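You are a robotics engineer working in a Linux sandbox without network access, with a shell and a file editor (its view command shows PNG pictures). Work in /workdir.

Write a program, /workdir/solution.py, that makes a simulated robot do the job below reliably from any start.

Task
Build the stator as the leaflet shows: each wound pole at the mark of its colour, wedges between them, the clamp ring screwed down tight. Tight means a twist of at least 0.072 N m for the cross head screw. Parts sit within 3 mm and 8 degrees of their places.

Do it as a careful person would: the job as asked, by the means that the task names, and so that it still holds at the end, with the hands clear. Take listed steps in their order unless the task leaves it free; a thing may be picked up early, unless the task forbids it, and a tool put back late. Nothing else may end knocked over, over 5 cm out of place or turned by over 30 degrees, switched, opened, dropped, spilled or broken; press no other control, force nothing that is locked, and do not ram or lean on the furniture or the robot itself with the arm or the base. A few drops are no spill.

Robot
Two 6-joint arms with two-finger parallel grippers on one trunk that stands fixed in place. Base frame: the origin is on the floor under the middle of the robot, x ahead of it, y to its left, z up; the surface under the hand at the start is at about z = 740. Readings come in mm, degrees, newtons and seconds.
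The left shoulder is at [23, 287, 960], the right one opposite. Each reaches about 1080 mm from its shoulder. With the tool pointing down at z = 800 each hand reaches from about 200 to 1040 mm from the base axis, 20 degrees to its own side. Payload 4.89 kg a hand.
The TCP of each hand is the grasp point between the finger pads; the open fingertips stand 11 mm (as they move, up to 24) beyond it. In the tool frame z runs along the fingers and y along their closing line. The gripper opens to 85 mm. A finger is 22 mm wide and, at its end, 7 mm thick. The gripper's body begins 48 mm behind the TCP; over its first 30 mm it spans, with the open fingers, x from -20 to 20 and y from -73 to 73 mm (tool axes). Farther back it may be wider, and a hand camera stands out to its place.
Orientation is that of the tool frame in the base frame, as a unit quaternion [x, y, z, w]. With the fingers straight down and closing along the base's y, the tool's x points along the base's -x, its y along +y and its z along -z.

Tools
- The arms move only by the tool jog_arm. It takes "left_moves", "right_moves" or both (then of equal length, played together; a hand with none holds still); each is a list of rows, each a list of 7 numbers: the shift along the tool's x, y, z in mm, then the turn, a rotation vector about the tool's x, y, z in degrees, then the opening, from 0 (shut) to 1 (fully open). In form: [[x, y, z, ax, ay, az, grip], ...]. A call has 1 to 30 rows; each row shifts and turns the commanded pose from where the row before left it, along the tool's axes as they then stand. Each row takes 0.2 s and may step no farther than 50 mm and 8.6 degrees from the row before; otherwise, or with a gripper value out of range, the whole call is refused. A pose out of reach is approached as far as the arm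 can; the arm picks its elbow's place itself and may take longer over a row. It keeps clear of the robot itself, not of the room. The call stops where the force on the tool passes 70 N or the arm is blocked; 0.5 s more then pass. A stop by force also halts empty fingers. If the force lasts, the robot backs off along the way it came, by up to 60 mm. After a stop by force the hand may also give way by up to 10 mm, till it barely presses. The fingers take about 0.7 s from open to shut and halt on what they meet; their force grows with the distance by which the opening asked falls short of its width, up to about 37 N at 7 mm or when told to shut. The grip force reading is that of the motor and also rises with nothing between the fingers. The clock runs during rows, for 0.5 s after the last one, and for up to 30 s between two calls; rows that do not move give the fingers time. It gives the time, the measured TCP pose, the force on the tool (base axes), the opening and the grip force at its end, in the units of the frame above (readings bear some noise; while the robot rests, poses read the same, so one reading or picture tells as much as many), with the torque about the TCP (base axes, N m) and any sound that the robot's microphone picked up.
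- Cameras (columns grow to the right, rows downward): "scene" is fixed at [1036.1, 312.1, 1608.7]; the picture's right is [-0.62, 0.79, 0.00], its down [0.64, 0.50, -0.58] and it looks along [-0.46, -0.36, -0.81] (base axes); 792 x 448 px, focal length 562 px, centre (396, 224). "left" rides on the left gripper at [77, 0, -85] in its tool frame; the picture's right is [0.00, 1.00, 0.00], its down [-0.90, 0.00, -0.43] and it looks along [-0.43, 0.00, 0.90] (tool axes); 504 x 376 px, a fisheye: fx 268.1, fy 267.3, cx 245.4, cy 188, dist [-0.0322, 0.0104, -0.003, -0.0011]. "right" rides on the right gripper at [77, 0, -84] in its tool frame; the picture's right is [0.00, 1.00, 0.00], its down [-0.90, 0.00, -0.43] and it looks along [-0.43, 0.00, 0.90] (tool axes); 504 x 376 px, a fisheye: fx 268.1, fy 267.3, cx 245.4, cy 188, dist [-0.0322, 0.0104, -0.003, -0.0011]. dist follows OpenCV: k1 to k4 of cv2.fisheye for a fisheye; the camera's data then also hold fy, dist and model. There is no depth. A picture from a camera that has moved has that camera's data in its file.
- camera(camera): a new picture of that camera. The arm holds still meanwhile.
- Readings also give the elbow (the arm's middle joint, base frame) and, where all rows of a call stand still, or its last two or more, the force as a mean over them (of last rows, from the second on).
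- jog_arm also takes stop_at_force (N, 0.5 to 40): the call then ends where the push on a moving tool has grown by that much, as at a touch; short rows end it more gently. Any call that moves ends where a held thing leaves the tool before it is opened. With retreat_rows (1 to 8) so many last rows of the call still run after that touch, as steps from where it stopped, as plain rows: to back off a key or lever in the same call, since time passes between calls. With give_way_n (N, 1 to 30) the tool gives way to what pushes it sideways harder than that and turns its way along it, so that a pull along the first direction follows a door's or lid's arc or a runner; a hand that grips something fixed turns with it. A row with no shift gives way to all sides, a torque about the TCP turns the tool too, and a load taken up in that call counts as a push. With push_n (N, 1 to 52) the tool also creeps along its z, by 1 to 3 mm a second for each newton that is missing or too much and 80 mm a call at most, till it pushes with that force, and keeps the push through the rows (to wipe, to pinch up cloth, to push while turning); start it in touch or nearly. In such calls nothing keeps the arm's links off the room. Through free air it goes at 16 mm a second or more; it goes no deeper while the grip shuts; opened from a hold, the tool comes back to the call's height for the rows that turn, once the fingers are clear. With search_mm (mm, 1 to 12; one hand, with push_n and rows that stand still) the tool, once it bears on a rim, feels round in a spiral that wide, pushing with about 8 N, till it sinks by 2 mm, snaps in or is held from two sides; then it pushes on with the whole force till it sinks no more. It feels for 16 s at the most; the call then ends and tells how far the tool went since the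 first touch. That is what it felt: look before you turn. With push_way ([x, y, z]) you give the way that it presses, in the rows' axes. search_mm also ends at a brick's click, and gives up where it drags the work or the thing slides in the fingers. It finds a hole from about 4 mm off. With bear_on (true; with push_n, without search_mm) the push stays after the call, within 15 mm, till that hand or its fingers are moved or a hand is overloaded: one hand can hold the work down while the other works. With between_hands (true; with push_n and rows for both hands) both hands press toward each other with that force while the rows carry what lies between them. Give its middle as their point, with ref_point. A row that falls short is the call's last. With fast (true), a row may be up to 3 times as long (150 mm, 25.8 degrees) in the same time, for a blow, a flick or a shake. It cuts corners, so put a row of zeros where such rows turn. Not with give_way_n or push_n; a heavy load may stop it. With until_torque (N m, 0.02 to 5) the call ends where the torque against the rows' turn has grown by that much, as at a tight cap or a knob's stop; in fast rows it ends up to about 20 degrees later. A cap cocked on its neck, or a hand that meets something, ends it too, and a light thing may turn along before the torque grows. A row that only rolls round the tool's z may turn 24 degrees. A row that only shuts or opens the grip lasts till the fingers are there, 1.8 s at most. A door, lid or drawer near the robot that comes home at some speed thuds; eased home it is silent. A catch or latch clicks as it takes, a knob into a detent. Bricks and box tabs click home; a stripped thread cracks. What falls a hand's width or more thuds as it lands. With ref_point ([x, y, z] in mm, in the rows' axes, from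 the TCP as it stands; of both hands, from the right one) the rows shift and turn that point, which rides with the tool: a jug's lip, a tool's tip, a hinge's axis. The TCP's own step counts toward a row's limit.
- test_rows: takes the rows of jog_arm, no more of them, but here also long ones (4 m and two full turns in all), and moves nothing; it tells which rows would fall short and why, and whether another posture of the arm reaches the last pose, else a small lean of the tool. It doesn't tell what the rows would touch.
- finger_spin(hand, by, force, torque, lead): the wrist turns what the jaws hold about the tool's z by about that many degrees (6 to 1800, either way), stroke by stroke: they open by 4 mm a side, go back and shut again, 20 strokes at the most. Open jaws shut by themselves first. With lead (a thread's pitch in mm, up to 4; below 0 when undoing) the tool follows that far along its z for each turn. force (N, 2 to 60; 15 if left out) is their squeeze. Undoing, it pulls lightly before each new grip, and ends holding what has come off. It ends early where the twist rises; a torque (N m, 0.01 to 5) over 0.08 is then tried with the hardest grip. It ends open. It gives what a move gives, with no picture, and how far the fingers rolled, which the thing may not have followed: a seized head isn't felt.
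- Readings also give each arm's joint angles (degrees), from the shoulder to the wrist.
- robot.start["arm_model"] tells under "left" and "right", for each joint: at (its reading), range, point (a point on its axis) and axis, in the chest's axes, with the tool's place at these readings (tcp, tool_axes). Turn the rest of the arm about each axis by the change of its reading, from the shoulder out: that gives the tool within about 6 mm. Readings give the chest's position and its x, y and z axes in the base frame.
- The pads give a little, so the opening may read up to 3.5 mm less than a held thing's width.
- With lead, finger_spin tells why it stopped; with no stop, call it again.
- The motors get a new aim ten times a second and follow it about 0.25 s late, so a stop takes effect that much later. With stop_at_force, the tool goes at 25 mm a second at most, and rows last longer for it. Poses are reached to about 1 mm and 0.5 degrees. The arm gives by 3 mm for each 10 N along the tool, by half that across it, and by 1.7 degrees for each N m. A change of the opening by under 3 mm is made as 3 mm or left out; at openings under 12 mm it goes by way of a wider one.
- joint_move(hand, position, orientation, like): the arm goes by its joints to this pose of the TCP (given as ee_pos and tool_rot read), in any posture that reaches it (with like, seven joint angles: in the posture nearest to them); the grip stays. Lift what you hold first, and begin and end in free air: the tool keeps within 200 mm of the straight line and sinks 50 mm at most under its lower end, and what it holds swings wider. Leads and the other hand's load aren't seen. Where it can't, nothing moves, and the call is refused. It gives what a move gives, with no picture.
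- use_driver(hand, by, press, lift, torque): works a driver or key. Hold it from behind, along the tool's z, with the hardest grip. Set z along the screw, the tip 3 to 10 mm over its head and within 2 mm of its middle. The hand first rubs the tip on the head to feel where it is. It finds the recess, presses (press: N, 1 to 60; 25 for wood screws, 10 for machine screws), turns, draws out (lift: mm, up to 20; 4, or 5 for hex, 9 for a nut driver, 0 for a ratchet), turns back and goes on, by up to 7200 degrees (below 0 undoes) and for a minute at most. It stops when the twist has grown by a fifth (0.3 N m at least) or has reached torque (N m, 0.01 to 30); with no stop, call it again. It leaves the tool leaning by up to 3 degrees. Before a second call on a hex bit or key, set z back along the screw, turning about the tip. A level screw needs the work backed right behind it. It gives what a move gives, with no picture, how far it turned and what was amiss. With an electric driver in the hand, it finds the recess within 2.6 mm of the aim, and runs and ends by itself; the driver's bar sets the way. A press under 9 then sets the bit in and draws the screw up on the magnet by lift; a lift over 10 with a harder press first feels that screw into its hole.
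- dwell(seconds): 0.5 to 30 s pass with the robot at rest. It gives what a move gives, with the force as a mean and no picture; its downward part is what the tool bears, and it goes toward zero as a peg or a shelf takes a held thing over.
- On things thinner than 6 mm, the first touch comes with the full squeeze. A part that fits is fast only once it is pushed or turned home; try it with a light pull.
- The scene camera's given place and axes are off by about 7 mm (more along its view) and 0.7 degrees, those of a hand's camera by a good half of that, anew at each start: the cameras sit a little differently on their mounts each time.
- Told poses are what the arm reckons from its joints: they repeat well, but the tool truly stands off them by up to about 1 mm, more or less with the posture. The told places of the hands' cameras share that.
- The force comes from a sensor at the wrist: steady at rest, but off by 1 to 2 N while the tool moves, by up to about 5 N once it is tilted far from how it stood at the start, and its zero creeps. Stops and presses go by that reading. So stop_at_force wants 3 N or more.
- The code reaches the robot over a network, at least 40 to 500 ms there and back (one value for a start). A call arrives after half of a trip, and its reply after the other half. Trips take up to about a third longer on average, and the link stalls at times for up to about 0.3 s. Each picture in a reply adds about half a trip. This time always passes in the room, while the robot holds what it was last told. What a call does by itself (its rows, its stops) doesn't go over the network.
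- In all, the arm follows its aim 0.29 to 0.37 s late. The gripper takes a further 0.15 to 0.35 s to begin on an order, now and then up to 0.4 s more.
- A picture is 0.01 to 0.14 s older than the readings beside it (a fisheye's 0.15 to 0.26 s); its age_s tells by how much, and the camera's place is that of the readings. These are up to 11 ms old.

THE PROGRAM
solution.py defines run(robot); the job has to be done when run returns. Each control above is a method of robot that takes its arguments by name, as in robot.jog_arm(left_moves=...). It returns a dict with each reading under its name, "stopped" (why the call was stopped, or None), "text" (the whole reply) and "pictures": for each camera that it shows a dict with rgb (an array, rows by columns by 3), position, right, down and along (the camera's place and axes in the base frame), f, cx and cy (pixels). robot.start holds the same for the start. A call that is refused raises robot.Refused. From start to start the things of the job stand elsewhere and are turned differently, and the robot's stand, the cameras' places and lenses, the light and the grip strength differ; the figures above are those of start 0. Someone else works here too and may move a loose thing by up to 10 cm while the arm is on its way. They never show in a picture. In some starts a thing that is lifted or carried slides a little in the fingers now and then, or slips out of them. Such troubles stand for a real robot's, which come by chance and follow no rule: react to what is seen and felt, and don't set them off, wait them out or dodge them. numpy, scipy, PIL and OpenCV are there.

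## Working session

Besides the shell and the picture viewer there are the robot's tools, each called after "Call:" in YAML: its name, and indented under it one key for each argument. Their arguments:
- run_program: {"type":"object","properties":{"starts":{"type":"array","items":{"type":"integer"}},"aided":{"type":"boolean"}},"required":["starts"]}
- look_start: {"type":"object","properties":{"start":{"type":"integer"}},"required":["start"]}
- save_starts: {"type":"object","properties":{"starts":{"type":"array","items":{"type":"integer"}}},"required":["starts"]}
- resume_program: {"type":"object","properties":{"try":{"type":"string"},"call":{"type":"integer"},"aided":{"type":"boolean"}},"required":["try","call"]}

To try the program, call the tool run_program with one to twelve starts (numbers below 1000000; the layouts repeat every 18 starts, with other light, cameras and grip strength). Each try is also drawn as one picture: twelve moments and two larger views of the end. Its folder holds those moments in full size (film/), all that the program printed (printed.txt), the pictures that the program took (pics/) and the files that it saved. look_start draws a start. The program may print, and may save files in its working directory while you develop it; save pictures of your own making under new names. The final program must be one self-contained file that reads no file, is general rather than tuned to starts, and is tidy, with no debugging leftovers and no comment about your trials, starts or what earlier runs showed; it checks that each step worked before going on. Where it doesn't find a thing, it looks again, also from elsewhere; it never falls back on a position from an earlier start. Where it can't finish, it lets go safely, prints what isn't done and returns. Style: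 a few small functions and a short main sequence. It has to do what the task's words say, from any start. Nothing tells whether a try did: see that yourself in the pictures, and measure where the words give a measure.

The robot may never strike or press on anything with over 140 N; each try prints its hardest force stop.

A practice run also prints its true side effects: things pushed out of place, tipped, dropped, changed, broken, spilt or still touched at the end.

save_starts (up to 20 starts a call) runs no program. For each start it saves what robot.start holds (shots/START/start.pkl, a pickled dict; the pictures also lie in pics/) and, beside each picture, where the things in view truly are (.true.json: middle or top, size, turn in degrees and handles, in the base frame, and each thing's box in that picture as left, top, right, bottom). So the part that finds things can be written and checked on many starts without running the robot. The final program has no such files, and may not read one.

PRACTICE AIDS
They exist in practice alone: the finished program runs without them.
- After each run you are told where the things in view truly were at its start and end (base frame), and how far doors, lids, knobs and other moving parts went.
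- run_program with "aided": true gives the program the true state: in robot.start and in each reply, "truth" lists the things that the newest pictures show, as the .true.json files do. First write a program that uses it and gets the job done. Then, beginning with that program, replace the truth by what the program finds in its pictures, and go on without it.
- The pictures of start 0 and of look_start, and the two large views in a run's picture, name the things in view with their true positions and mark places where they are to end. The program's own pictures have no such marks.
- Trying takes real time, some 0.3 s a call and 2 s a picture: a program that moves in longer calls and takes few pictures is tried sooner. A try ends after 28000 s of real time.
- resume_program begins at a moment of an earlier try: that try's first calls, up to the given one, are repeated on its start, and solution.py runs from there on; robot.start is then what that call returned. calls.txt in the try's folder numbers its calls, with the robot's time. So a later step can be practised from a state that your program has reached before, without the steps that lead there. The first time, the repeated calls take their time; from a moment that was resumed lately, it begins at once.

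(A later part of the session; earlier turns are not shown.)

```bash
cd /workdir; ls; ls dev dev/src; wc -l dev/src/*; cat dev/build.sh; ls runs | tail -20
```

```text
dev
pics
runs
shots
solution.py
start0
dev:
base0.py
base1.py
build.sh
data.py
debug.py
geo.py
inhand.py
lib.py
mont.py
mz.sh
pics.py
runs.py
show.py
src
sub.py
sum.sh
vis0.py

dev/src:
10_geometry.py
20_shapes.py
30_vision.py
40_arm.py
50_kinds.py
60_bench.py
70_build.py
80_screws.py
90_main.py
   73 dev/src/10_geometry.py
  185 dev/src/20_shapes.py
  198 dev/src/30_vision.py
  196 dev/src/40_arm.py
  155 dev/src/50_kinds.py
  249 dev/src/60_bench.py
  160 dev/src/70_build.py
  160 dev/src/80_screws.py
   36 dev/src/90_main.py
 1412 total
#!/bin/bash
# build.sh [final | STATEFILE [EXPERIMENT]]
cd /workdir/dev
cat src/*.py > /workdir/solution.py
if [ "$1" != final ]; then
  if [ -n "$1" ]; then sed "s#^_RESUME = None#_RESUME = '$(realpath /workdir/runs/$1)'#" debug.py >> /workdir/solution.py; else cat debug.py >> /workdir/solution.py; fi
  [ -n "$2" ] && cat "$2" >> /workdir/solution.py
fi
python3 -c "import sys; sys.path.insert(0,'/workdir'); sys.dont_write_bytecode=True; import solution; print('ok')"
027_start9
028_start13
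028_start14
028_start15
028_start2
028_start6
028_start9
029_start2
030_start14
031_start1018
031_start1019
031_start1020
031_start1021
031_start1022
031_start1023
032_start1023
033_start1023
034_start1023
035_start1023
036_start1023
```

```bash
cd /workdir/dev/src; cat 10_* 20_*
```

```text
"""Builds the six pole stator in its jig: disc, poles, wedges, clamp ring and screws.

Things are found by fitting models of their edges and colours to the hand cameras'
pictures. Lengths are in mm and angles in degrees; a pose is a 4 x 4 matrix.
"""
from collections import namedtuple
from dataclasses import dataclass
from functools import lru_cache
from itertools import islice, product

import cv2
import numpy as np
from numpy.linalg import inv, norm
from scipy.optimize import least_squares
from scipy.spatial.transform import Rotation

TABLE = 740.0
UP = np.array([0.0, 0.0, 1.0])


class Failure(Exception):
    """A step did not work."""


# ------------------------------------------------------------------ poses

def pose(place=(0, 0, 0), yaw=0.0, pitch=0.0, roll=0.0):
    T = np.eye(4)
    T[:3, :3] = Rotation.from_euler("ZYX", [yaw, pitch, roll], degrees=True).as_matrix()
    T[:3, 3] = place
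    return T


def nudges(steps):
    """Poses from rows of a shift and a rotation vector."""
    steps = np.asarray(steps, float)
    T = np.zeros(steps.shape[:-1] + (4, 4)) + np.eye(4)
    T[..., :3, :3] = Rotation.from_rotvec(steps[..., 3:], degrees=True).as_matrix()
    T[..., :3, 3] = steps[..., :3]
    return T


def step_between(A, B):
    """The shift and rotation vector that lead from A to B, in A's axes."""
    D = inv(A) @ B
    return np.r_[D[:3, 3], Rotation.from_matrix(D[:3, :3]).as_rotvec(degrees=True)]


def moved(T, shift):
    return pose(shift) @ T


def place(T):
    return T[:3, 3]


def apply(T, points):
    return np.asarray(points, float) @ np.swapaxes(T[..., :3, :3], -1, -2) + (
        T[..., None, :3, 3] if T.ndim > 2 else T[:3, 3])


def polar(radius, angle, z=0.0):
    return np.array([radius * np.cos(np.radians(angle)), radius * np.sin(np.radians(angle)), z])


def unit(v):
    return v / (norm(v, axis=-1, keepdims=True) + 1e-9)


def gap(a, b):
    """The distance between two points as seen from above."""
    return norm(np.asarray(a)[..., :2] - np.asarray(b)[..., :2], axis=-1)


# ------------------------------------------------------------------ shapes

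# hue, its spread, least and most saturation, least and most brightness against the table's
COLOURS = {"red": (2, 12, 0.48, 2, 0.15, 99), "yellow": (50, 11, 0.45, 2, 0.15, 99), "blue": (226, 22, 0.33, 2, 0.15, 99),
           "green": (135, 30, 0.3, 2, 0.15, 99), "wood": (27, 13, 0.23, 0.72, 0.15, 99), "pine": (33, 11, 0.36, 0.8, 1.35, 99),
           "grey": (0, 999, -1, 0.23, 0.15, 99), "steel": (0, 999, -1, 0.38, 0.15, 99), "dark": (0, 999, -1, 0.42, -1, 0.75)}


def circle(radius, centre=(0, 0), sides=24):
    return np.array([polar(radius, a)[:2] + centre[:2] for a in np.arange(sides) * 360 / sides])


def rectangle(x0, x1, half):
    return np.array([(x0, -half), (x1, -half), (x1, half), (x0, half)], float)


def turned(outline, angle):
    return np.asarray(outline, float) @ pose(yaw=angle)[:2, :2].T


def along(a, b, spacing):
    n = max(1, round(norm(b - a) / spacing))
    return a + np.outer((np.arange(n) + 0.5) / n, b - a)


class Shape:
    """How a thing looks: points on its edges, coloured spots, and boxes that hide them."""

    def __init__(self, spacing):
        self.spacing = spacing
        self.edges = np.zeros((0, 13))  # point, direction, the two faces' normals, smooth
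        self.spots = np.zeros((0, 7))  # point, normal, colour
        self.boxes = np.zeros((0, 2, 3))

    def edge(self, a, b, face, other, smooth=False):
        rows = [np.r_[p, unit(b - a), face, other, smooth] for p in along(a, b, self.spacing)]
        self.edges = np.vstack([self.edges, *rows])

    def spot(self, points, normal, colour):
        if colour:
            rows = [np.r_[p, normal, list(COLOURS).index(colour)] for p in points]
            self.spots = np.vstack([self.spots, *rows])
        return self

    def paint(self, outline, z, colour=None):
        """A flat outline that runs anticlockwise round its colour."""
        corners = np.c_[outline, np.full(len(outline), z)]
        for a, b in zip(corners, np.roll(corners, -1, 0)):
            self.edge(a, b, UP, UP)
            self.spot(along(a, b, 2 * self.spacing) + 2 * np.cross(UP, unit(b - a)), UP, colour)
        return self

    def prism(self, outline, low, high, colour=None, hides=False, taper=1.0, ends=(True, True)):
        """An upright prism whose top is the outline times taper; a clockwise outline makes a hole."""
        feet = np.c_[outline, np.full(len(outline), low)]
        heads = np.c_[np.multiply(outline, taper), np.full(len(outline), high)]
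        sides = unit(np.cross(np.roll(feet, -1, 0) - feet, heads - feet))
        for k, side in enumerate(sides):
            after = (k + 1) % len(sides)
            self.edge(feet[k], heads[k], side, sides[k - 1], side @ sides[k - 1] > 0.85)
            for corners, way, sharp in zip((feet, heads), (-UP, UP), ends):
                if sharp is not None:
                    self.edge(corners[k], corners[after], side, way if sharp else side)
                if sharp:
                    self.spot(along(corners[k], corners[after], 2 * self.spacing) - 2 * side, way, colour)
            if high - low > 10:
                for foot, head in zip(*(along(c[k], c[after], 2 * self.spacing) for c in (feet, heads))):
                    self.spot(along(foot, head, 2 * self.spacing), side, colour)
        if hides:
            self.boxes = np.vstack([self.boxes, [[feet.min(0) + 0.3, heads.max(0) - 0.3]]])
        return self

    @property
    def points(self):
        return np.vstack([self.edges[:, :3], self.spots[:, :3]])

    def middle(self, T):
        """The middle of the shape's axis when its pose is T."""
        return apply(T, (0, 0, (self.edges[:, 2].min() + self.edges[:, 2].max()) / 2))

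    def lying(self, roll, pitch=90):
        """Its pose when it lies along the x axis, rolled about its own."""
        T = pose(pitch=pitch) @ pose(yaw=roll)
        return moved(T, (-self.middle(T)[0], 0, -apply(T, self.points)[:, 2].min()))


POLE_ANGLES = {"red": (0, 180), "yellow": (60, 240), "blue": (120, 300)}
LUG_ANGLES, LUG_RADIUS, RIM = (30, 150, 270), 76.0, 48.0


def jig_shape():
    shape = Shape(5).paint(circle(67.1, sides=72), RIM).paint(rectangle(-92, 92, 92), 8)
    slot = [(51, -14.5), (51, -4.5), (58.6, -7.1), (58.6, 7.1), (51, 4.5), (51, 14.5)]
    shape.paint(np.vstack([turned(slot, a) for a in range(0, 360, 60)]), RIM)
    for colour, angles in POLE_ANGLES.items():
        for a in angles:
            shape.paint(circle(3.8, polar(62.7, a), 10), RIM, colour)
            shape.paint(turned(rectangle(74, 89, 9.2), a), 8, colour)
    for a in LUG_ANGLES:
        shape.paint(circle(8.4, polar(LUG_RADIUS, a), 12), RIM)
        shape.paint(circle(2.3, polar(LUG_RADIUS, a), 8), RIM)
    shape.boxes = np.array([[(-x, -y, 9), (x, y, RIM - 1)] for x, y in ((62, 25), (47, 47), (25, 62))])
    return shape


def disc_shape():
    shape = Shape(6).prism(circle(48.5, sides=48), 0, 2, "grey").prism(circle(20.3), 2, 18, "grey")
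    return shape.paint(circle(17), 18)


def pole_shape(colour):
    shape = Shape(3.5).prism(rectangle(-5.6, 5.6, 7.2), 44.5, 57, colour, True)
    shape.prism(rectangle(-9.4, -7.5, 15.6), 2, 43.2, colour).prism(rectangle(7.8, 9.5, 15.6), 2, 43.2, colour)
    for y in (-15.5, 15.5):
        shape.edge(np.array([-7.5, y, 4.2]), np.array([7.8, y, 4.2]), unit(np.array([0, y, 0])), -UP)
    shape.boxes = np.vstack([shape.boxes, [[(-9.1, -15, 5), (9.2, 15, 42.2)]]])
    shape.prism(rectangle(-14.5, -9.4, 11.7), 8, 38, "grey", True)
    return shape.prism([(9.5, -4.4), (17.2, -6.6), (17.2, 6.6), (9.5, 4.4)], 8, 38, "grey", True)


def wedge_shape():
    outline = np.array([(-6.8, 2.2), (-6.8, -2.2), (7, -10.1), (7, 10.1)])
    shape = Shape(2.5).prism(outline, 4, 55, "green", ends=(None, True))
    return shape.prism(0.8 * outline, 0, 4, taper=1.25, ends=(True, None))


def ring_shape():
    shape = Shape(6).prism(circle(67.3, sides=60), 0, 10, "grey").prism(circle(54, sides=48)[::-1], 0, 10, "grey")
    for a in LUG_ANGLES:
        shape.paint(circle(8.5, polar(LUG_RADIUS, a), 16), 5.5, "grey")
        shape.paint(circle(3.2, polar(LUG_RADIUS, a), 10), 5.5)
    return shape


def screw_shape(bare=False):
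    """A screw; only on the bare table does the colour of its sides set it off."""
    shape = Shape(1.5).prism(circle(4.25, sides=16), 13, 17.7, hides=not bare)
    shape.prism(circle(2.4, sides=16), 0.2, 13, ends=(True, None))
    if not bare:
        return shape.spot([(0, 0, 18)], UP, "steel")
    for a in range(0, 360, 30):
        sides = [polar(radius, a, z) for radius, z in ((2, 3), (2, 9), (3.9, 13.6), (3.9, 15.3), (3.9, 17))]
        shape.spot(sides, polar(1, a), "grey").spot([polar(2, a, 17.7)], UP, "grey")
    return shape


def driver_shape():
    shape = Shape(4).prism(circle(2.75, sides=16), 3, 98, ends=(False, None))
    shape.prism(circle(12.2), 103, 125.7, "red", ends=(False, False))
    shape.prism(circle(12), 125.7, 150, taper=1.3, ends=(None, None))
    shape.prism(circle(15.6), 150, 187.7, taper=1.04, ends=(None, False))
    return shape.prism(circle(16.2), 187.7, 202, "red", taper=0.9, ends=(None, True))


def driver_marks():
    """The driver's shaft and the borders of its colours, which look alike from all sides of its oval handle."""
    shape = Shape(4).prism(circle(2.75, sides=16), 4, 95, ends=(None, None))
    for radius, z, sides, below, above in ((2.75, 3.3, 48, None, "dark"), (2.75, 15.5, 16, "dark", None), (11.7, 103.2, 24, None, "red"),
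                                           (11.9, 125.7, 36, "red", "dark"), (16, 187.7, 72, "dark", "red")):
        corners = np.c_[circle(radius, sides=sides), np.full(sides, z)]
        for a, b in zip(corners, np.roll(corners, -1, 0)):
            side = unit((a + b) * (1, 1, 0))
            shape.edge(a, b, side, side)
            shape.spot([a - side - 2 * UP], side, below).spot([a - side + 3 * UP], side, above)
    return shape


def stand_shape():
    shape = Shape(4).prism(circle(17.2), 5.5, 61.3, ends=(None, True)).paint(circle(9.2, sides=16), 61.3)
    shape.boxes = np.array([[(-14, -14, 6.5), (14, 14, 60)]])
    return shape.paint(circle(26.2, sides=32), 5.5)


def leaflet_shape():
    """The leaflet's face, which leans back from its foot on the x axis."""
    shape, rise, normal = Shape(15), np.array([0, -134.0, 265]), unit(np.array([0, 265.0, 134]))
    left, right = np.array([-210.0, 0, 0]), np.array([210.0, 0, 0])
    for a, b in ((left, right), (left, left + rise), (right, right + rise), (left + rise, right + rise)):
        shape.edge(a, b, normal, normal)
    for foot in along(left, right, 20):
        shape.spot(along(foot, foot + rise, 20), normal, "grey")
        shape.spot([foot + (0, y, 0) for y in (6, 14, 22)], UP, "wood")
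    return shape
```

```bash
cd /workdir/dev/src; cat 30_* 40_*
```

```text
# ------------------------------------------------------------------ seeing

FULL = 255  # stands for 1 in the maps made from a picture


def finger_length(width):
    """How far the fingertips stand beyond the TCP at this opening."""
    return np.sqrt(57.5 ** 2 - (37 - (85.4 - width) / 2) ** 2) - 33


def hand_boxes(width):
    """The fingers and the gripper's body as boxes in the tool frame."""
    end, half = finger_length(width), width / 2
    finger = [[(-11, half, end - 37), (11, half + 8, end)], [(-11, half, end - 37), (11, half + 13, end - 20)],
              [(-14, half, -36), (14, half + 22, -14)], [(-18, half, -50), (18, half + 38, -26)]]
    mirrored = [[(a[0], -b[1], a[2]), (b[0], -a[1], b[2])] for a, b in finger]
    return np.array(finger + mirrored + [[(-20, -73, -100), (20, 73, -44)]])


def hidden(points, eye, boxes):
    """Whether a box lies between each point and the eye."""
    ends = (boxes[:, :, None] - points) / (eye - points + 1e-9)
    enter, leave = ends.min(1).max(-1), ends.max(1).min(-1)
    return ((enter < leave) & (leave > 0) & (enter < 1)).any(0)


def edge_field(rgb):
    """Edge directions as doubled angles, their strength scaled by the contrast around."""
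    image = cv2.resize(rgb, None, fx=2, fy=2, interpolation=cv2.INTER_CUBIC).astype(np.float32)
    image = cv2.GaussianBlur(image * (100 / np.median(image[:400])), (0, 0), 1.0)
    gx, gy = cv2.Sobel(image, -1, 1, 0), cv2.Sobel(image, -1, 0, 1)
    xx, xy, yy = (gx * gx).sum(2), (gx * gy).sum(2), (gy * gy).sum(2)
    strength = np.sqrt(xx + yy) + 1e-3
    scale = strength * (1.5 * cv2.GaussianBlur(strength, (0, 0), 3) + 30)
    return np.round(np.dstack([(yy - xx) / scale, -2 * xy / scale]) * FULL).astype(np.int16)


def colour_maps(rgb):
    image = cv2.GaussianBlur(rgb.astype(np.float32), (0, 0), 0.6)
    hue, saturation, value = cv2.split(cv2.cvtColor(image + 1, cv2.COLOR_RGB2HSV))
    brown = (abs(hue - 25) < 12) & (saturation > 0.25) & (value > 20)
    brightness = value / (np.median(value[brown]) if brown.sum() > 500 else 80)
    margins = (np.min([(spread - abs((hue - middle + 180) % 360 - 180)) / 6, (saturation - least) / 0.1,
                       (most - saturation) / 0.1, (brightness - darkest) / 0.2, (brightest - brightness) / 0.5], 0)
               for middle, spread, least, most, darkest, brightest in COLOURS.values())
    return [(np.clip(0.5 + margin, 0, 1) * FULL).astype(np.uint8) for margin in margins]


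def sample(image, pixels):
    return cv2.remap(image, pixels.astype(np.float32), None, cv2.INTER_LINEAR) / np.float32(FULL)


class View:
    """A picture from a hand's camera."""

    def __init__(self, picture, arm):
        self.arm, self.tool, self.boxes = arm, arm.pose, hand_boxes(arm.width)
        self.told = pose(picture["position"])
        axes = np.array([picture["right"], picture["down"], picture["along"]]).T
        self.told[:3, :3] = Rotation.from_matrix(axes).as_matrix()
        self.focal = np.array([picture["f"], picture["fy"]], np.float32)
        self.centre = np.array([picture["cx"], picture["cy"]], np.float32)
        self.bend = np.array([*picture["dist"][::-1], 1], np.float32)
        self.size = np.array(picture["rgb"].shape[1::-1])
        self.field, self.colours = edge_field(picture["rgb"]), colour_maps(picture["rgb"])

    @property
    def camera(self):
        return self.told @ self.arm.mount

    def pixels(self, points, T=np.eye(4)):
        q = apply(inv(self.camera) @ T, points).astype(np.float32 if T.ndim > 2 else float)
        off = np.hypot(q[..., 0], q[..., 1]) + 1e-6
        angle = np.arctan2(off, q[..., 2])
        return q[..., :2] * (angle * np.polyval(self.bend, angle ** 2) / off)[..., None] * self.focal + self.centre

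    def shows(self, points):
        """Whether the points lie in the picture and clear of the fingers."""
        pixels, to_tool = self.pixels(points), inv(self.tool)
        inside = ((pixels > 3) & (pixels < self.size - 4)).all(-1) & (norm(pixels - self.centre, axis=-1) < 255)
        return inside & ~hidden(apply(to_tool, points), apply(to_tool, place(self.camera)), self.boxes)

    def scorer(self, shape, T):
        """A function that rates poses near T by the edges and the colours that show here."""
        eye, edges, spots = apply(inv(T), place(self.camera)), shape.edges, shape.spots
        front = [((eye - edges[:, :3]) * edges[:, k:k + 3]).sum(1) > 0 for k in (6, 9)]
        edges = edges[np.where(edges[:, 12], front[0] ^ front[1], front[0] | front[1])]
        spots = spots[(unit(eye - spots[:, :3]) * spots[:, 3:6]).sum(1) > 0.2]
        edges, spots = (rows[~hidden(rows[:, :3], eye, shape.boxes) & self.shows(apply(T, rows[:, :3]))]
                        for rows in (edges, spots))
        run = (self.pixels(edges[:, :3] + edges[:, 3:6], T) - self.pixels(edges[:, :3], T)) @ [1, 1j]
        weight = run ** 2 / (abs(run) + 1e-6)

        def rate(poses):
            sums = np.zeros((len(poses), 4)) + [0, abs(run).sum(), 0, len(spots)]
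            if len(edges):
                field = sample(self.field, 2 * self.pixels(edges[:, :3], poses) + 0.5)
                sums[:, 0] = field[..., 0] @ weight.real + field[..., 1] @ weight.imag
            for colour in set(spots[:, 6]):
                pixels = self.pixels(spots[spots[:, 6] == colour, :3], poses)
                sums[:, 2] += sample(self.colours[int(colour)], pixels).sum(1)
            return sums
        return rate


def rating(scorers, poses):
    edge, length, colour, count = sum(rate(poses) for rate in scorers).T
    return 0.7 * edge / (length + 20) + 0.3 * colour / (count + 1)


def nudged(T, steps, pivot=None):
    """T shifted along and turned about a pivot's axes; by default the base's axes at T's place."""
    pivot = pose(place(T)) if pivot is None else pivot
    return pivot @ nudges(steps) @ inv(pivot) @ T


def fit(shape, T, views, spans, pivot=None, grain=1.0):
    """The pose within spans (shifts and turns) of T that suits the views best, and its rating.

    What shows is judged anew only in a search of wide turns, so that no pose gains by leaving the picture.
    """
    def scorers_at(step):
        return narrow or [view.scorer(shape, nudged(T, step, pivot)) for view in views]

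    narrow = [view.scorer(shape, T) for view in views if max(spans[3:]) <= 10]
    pivot = pose(shape.middle(T)) if pivot is None else pivot
    points = apply(inv(pivot) @ T, shape.edges[:, :3])
    pixel = grain * min(norm(place(view.camera) - apply(pivot, points.mean(0))) / view.focal[0] for view in views)
    levers = np.radians([np.percentile(norm(np.delete(points, k, 1), axis=1), 80) for k in range(3)])
    step = np.r_[[2 * pixel] * 3, np.minimum(3 * pixel / levers, 15)] * (np.array(spans) > 0)
    grids = [np.arange(-(span // size), span // size + 1) * size if span else [0] for span, size in zip(spans, step)]
    shifts = np.array(list(product(*grids[:3], [0], [0], [0])))
    starts = []
    for turn in product([0], [0], [0], *grids[3:]):
        scores = rating(scorers_at(turn), nudged(T, shifts + turn, pivot))
        starts.append((scores.max(), shifts[scores.argmax()] + turn))
    around = np.array(list(product(*[(0, -size, size) if size else [0] for size in step])))
    results = []
    for _, best in sorted(starts, key=lambda start: -start[0])[:4]:
        scorers = scorers_at(best)
        for scale in (0.5, 0.5, 0.25, 0.25, 0.12, 0.12, 0.06):
            scores = rating(scorers, nudged(T, best + around * scale, pivot))
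            best = best + around[scores.argmax()] * scale
        results.append((nudged(T, best, pivot), scores.max()))
    return max(results, key=lambda result: result[1])


class Chart:
    """The colours that views show over the table, layer by layer, as seen from above."""
    CELL = 4.0

    def __init__(self, views):
        self.views, self.layers = views, {}
        self.grid = np.dstack(np.meshgrid(np.arange(250, 1150, self.CELL), np.arange(-600, 600, self.CELL)))

    def layer(self, height):
        if height not in self.layers:
            points = np.dstack([self.grid, np.full(self.grid.shape[:2], TABLE + height)])
            total, weights = 0, 1e-3
            for view in self.views:
                weight = view.shows(points.reshape(-1, 3)).reshape(points.shape[:2])
                weight = weight * (400 / norm(points - place(view.camera), axis=-1)) ** 2
                pixels = view.pixels(points)
                total += np.array([sample(colour, pixels) for colour in view.colours]) * weight
                weights += weight
            self.layers[height] = dict(zip(COLOURS, np.float32(total / weights)))
        return self.layers[height]

    def share(self, colour, height, inner, outer):
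        """The share of a colour in a ring round each cell; after "no" or "all", how well that word holds."""
        span = np.arange(-(outer // self.CELL), outer // self.CELL + 1) * self.CELL
        radius = np.hypot(*np.meshgrid(span, span))
        ring = ((radius >= inner) & (radius <= outer)).astype(float)
        share = cv2.filter2D(self.layer(height)[colour.split()[-1]], -1, ring / ring.sum())
        return np.clip({"no": 1 - 3 * share, "all": 3 * share - 1.35}.get(colour.split()[0], share), 0, 1)

    def is_bare(self, spot, radius):
        """Whether only the table's top shows round a spot."""
        near = gap(self.grid, spot) < radius
        return near.any() and (self.layer(0)["wood"] - self.layer(0)["pine"])[near].mean() > 0.9

    def holders(self):
        """The pine holders as a shape, from its points alone."""
        cells = self.grid[self.layer(12)["pine"] > 0.7]
        return Shape(self.CELL).spot(np.c_[cells, np.full(len(cells), TABLE + 25)], UP, "pine")

    def peaks(self, signs, count, apart, jig=None):
        """The places where all the signs of a thing come together most strongly; given the jig, round that."""
        votes, found = np.prod([self.share(*sign) for sign in signs], 0), []
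        if jig is not None:
            offsets = (self.grid - jig[:2, 3]) @ jig[:2, :2]
            votes[(abs(offsets).max(-1) < 92) | (norm(offsets, axis=-1) > 460)] = 0
        floor = 0.08 * votes.max()
        while len(found) < count and votes.max() > floor:
            found.append(np.r_[self.grid.reshape(-1, 2)[votes.argmax()], TABLE])
            votes[gap(self.grid, found[-1]) < apart] = 0
        return found

# ------------------------------------------------------------------ arms

def pointing(yaw, tilt=0.0):
    """The tool at the origin, pointing down but for a tilt about its closing line."""
    return pose(yaw=yaw, pitch=180 - tilt)


def backed(T, distance):
    return T @ pose((0, 0, -distance))


def box_points(boxes, spacing):
    grids = [[np.linspace(a, b, int(np.ceil((b - a) / spacing)) + 1) for a, b in zip(*box)] for box in boxes]
    return np.array([point for grid in grids for point in product(*grid)])


BODY = box_points([[(-20, -73, -100), (20, 73, -48)], [(68, -14, -112), (96, 14, -84)],
                   [(-57, -20, -120), (-28, 20, -82)], [(-38, -38, -190), (38, 38, -98)]], 20)
BALL = np.array([polar(np.cos(dip), a, -np.sin(dip)) for dip in (0, 0.5, 1.0, 1.5) for a in range(0, 360, 30)])


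@lru_cache(None)
def hand_points(width):
    return np.vstack([box_points(hand_boxes(width)[:-1], 9), BODY])


class Relief:
    """How high things stand over the table, each grown by its margin."""
    CELL = 2.0

    def __init__(self, things):
        self.heights = np.full((700, 800), TABLE, np.float32)
        for margin in {thing.kind.margin for thing in things}:
            points = np.vstack([apply(t.pose, t.kind.shape.points) for t in things if t.kind.margin == margin])
            layer, size = np.zeros_like(self.heights), int(2 * margin / self.CELL) + 1
            np.maximum.at(layer, self.cells(points), points[:, 2])
            layer = cv2.dilate(layer, cv2.getStructuringElement(cv2.MORPH_ELLIPSE, (size, size)))
            self.heights = np.maximum(self.heights, layer + max(0, margin - 4))

    def cells(self, points):
        cells = np.round((points[:, :2] + (0, 800)) / self.CELL).astype(int)
        return tuple(np.clip(cells, 0, np.subtract(self.heights.shape, 1)).T)

    def clearance(self, points):
        return (points[:, 2] - self.heights[self.cells(points)]).min()


class Arm:
    """One arm. Its posture is: swing, radius, TCP height, and the wrist's pitch, side tilt and roll."""

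    def __init__(self, robot, name):
        self.robot, self.name, self.reading = robot, name, robot.start
        self.side = 1 if name == "right" else -1
        self.base = np.array([60, -420.0 * self.side, 960])
        self.mount = np.eye(4)  # where the camera truly sits, from where it is told to
        self.opening = 85.0
        self.thing, self.held = None, None  # what it holds, and that thing's pose in the tool frame

    def read(self, name):
        return np.array(self.reading[f"{self.name}_{name}"], float)

    @property
    def pose(self):
        T = pose(self.read("ee_pos"))
        T[:3, :3] = Rotation.from_quat(self.read("tool_rot")).as_matrix()
        return T

    @property
    def width(self):
        return float(self.read("gripper_width"))

    def posture(self, T):
        """The postures for tool poses, and how far each stretches the arm."""
        wrist = T[..., :3, 3] - 242 * T[..., :3, 2] - self.base
        out = np.maximum(norm(wrist[..., :2], axis=-1), 134)
        swing = np.arctan2(wrist[..., 1], wrist[..., 0]) - np.arcsin(self.side * 133.5 / out)
        ahead, left = ((np.cos(a)[..., None] * T[..., 0, :3] + np.sin(a)[..., None] * T[..., 1, :3])
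                       for a in (swing, swing + np.pi / 2))
        pitch = np.arctan2(-ahead[..., 2], -T[..., 2, 2])
        radius = np.sqrt(out ** 2 - 133.5 ** 2) - 100 * np.cos(pitch)
        angles = np.degrees([swing, pitch, np.arcsin(left[..., 2]), np.arctan2(-left[..., 0], left[..., 1])])
        posture = np.stack([angles[0], radius, T[..., 2, 3], *angles[1:]], -1)
        return posture, np.hypot(radius, wrist[..., 2] + 100 * np.sin(pitch))

    def tool_at(self, posture):
        swing, radius, height, pitch, tilt, roll = posture
        T = pose(yaw=swing) @ pose((radius + 100 * np.cos(np.radians(pitch)), self.side * 133.5, 0), 0, pitch, tilt)
        T = moved(T @ pose(yaw=roll) @ pointing(0) @ pose((0, 0, 242)), self.base)
        T[2, 3] = height
        return T

    def reaches(self, T, spare=0):
        posture, stretch = self.posture(T)
        return (stretch < 808 - spare) & (posture[..., 1] > 130) & (abs(posture[..., 5]) < 171 - spare) & (
            T[..., 2, 2] < -0.55)

    def points(self, T, width):
        """Points on the hand, the wrist and the forearm."""
        (swing, radius, _, pitch, _, _), stretch = self.posture(T)
        wrist = place(backed(T, 242))
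        knuckle = wrist - 100 * pose(yaw=swing, pitch=pitch)[:3, 0]
        forearm = self.base + polar(radius, swing, knuckle[2] - self.base[2])
        rise = np.arccos(min(1, (stretch ** 2 - 26800) / (784 * stretch))) - np.arctan2(knuckle[2] - self.base[2], radius)
        to_elbow = polar(-np.cos(rise), swing, np.sin(rise))
        balls = [wrist, knuckle, (knuckle + forearm) / 2, forearm, forearm + 70 * to_elbow, forearm + 140 * to_elbow]
        return np.vstack([apply(T, hand_points(round(width)))] + [centre + 48 * BALL for centre in balls])

    def clearance(self, T, relief, width):
        return relief.clearance(self.points(T, width))

    def sweep(self, a, b):
        """Tool poses from posture a to posture b, each within a row's step of the one before."""
        count = 1
        while norm(b - a) > 0.01:
            poses = [self.tool_at(a + (b - a) * k / count) for k in range(count + 1)]
            steps = np.array([step_between(A, B) for A, B in zip(poses, poses[1:])])
            excess = max(norm(steps[:, :3], axis=1).max() / 42, norm(steps[:, 3:], axis=1).max() / 8)
            if excess <= 1:
                return poses[1:]
            count = int(count * excess) + 1
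        return []

    def route(self, goal, relief):
        """Legs that lead up, over and down to the goal, clear of all things."""
        def clearance(T):
            return relief.clearance(np.vstack([self.points(T, self.width), apply(T, load)]))

        load = apply(self.held, self.thing.kind.shape.points) if self.thing else np.zeros((0, 3))
        start, end = (self.posture(T)[0] for T in (self.pose, goal))
        needs = [min(clearance(self.pose), 8) - 1, 8, min(clearance(goal), 8) - 1]
        low, high = sorted((start[2], end[2]))
        for rise, pull in sorted(product((0, 25, 60, 110, 170, 230, 290), (0, 40, 100, 180, 260)), key=sum):
            height, radius = max(low + rise, min(high, 930)), max(start[1], end[1]) - pull
            stops = [start, *(np.r_[p[0], min(p[1], radius), max(p[2], height), p[3:]] for p in (start, end)), end]
            legs = [self.sweep(a, b) for a, b in zip(stops, stops[1:])]
            if all(self.reaches(T, -4) and clearance(T) >= need for leg, need in zip(legs, needs) for T in leg):
                return legs
        raise Failure(f"the {self.name} arm has no clear way")

    def jog(self, rows, **options):
        try:
            self.reading = self.robot.jog_arm(**{f"{self.name}_moves": rows}, **options)
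        except self.robot.Refused as refusal:
            raise Failure(f"a move was refused: {refusal}") from refusal
        if self.thing and (self.width < 3 or "left the tool" in (self.reading["stopped"] or "")):
            thing, self.thing = self.thing, None
            raise Failure(f"the {thing.kind.name} slipped out of the fingers")
        return bool(self.reading["stopped"])

    def play(self, poses, step=45.0, **options):
        """Takes the tool straight from pose to pose; tells whether something stopped it."""
        rows = []
        for A, B in zip([self.pose, *poses], poses):
            way = step_between(A, B)
            count = int(max(norm(way[:3]) / step, norm(way[3:]) / 8.4)) + 1
            stops = nudges(np.outer(np.linspace(0, 1, count + 1), way))
            rows += [[*step_between(a, b).tolist(), self.opening / 85] for a, b in zip(stops, stops[1:])]
        for first in range(0, len(rows), 30):
            if self.jog(rows[first:first + 30], **options):
                return True
        return False

    def line(self, goal, step=25.0, **options):
        return self.play([goal], step, **options)

    def settle(self, goal):
        """Goes straight to a near pose, and again while the reading is off."""
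        for _ in range(3):
            miss = step_between(self.pose, goal)
            if gap(place(self.pose), place(goal)) > 0.6 or norm(miss[:3]) > 1.2 or norm(miss[3:]) > 0.6:
                self.line(goal)

    def travel(self, goal, relief):
        for leg in self.route(goal, relief):
            if self.play(leg):
                raise Failure(f"the {self.name} arm was stopped on its way")

    def lower(self, depth, step=2.0, force=4):
        """Goes down by depth at most; tells whether it touched something."""
        return self.line(moved(self.pose, -depth * UP), step, stop_at_force=force)

    def feel_down(self):
        """Feels round for the opening that the held thing has missed, and pushes it down that."""
        self.jog([[0.0] * 7] * 3, push_n=10, search_mm=3, push_way=(-self.pose[2, :3]).tolist())

    def fingers(self, opening):
        if opening:
            self.thing = None
        if opening != self.opening:
            self.opening = float(opening)
            self.play([self.pose])

    def look(self):
        return View(self.robot.camera(camera=self.name)["pictures"][self.name], self)
```

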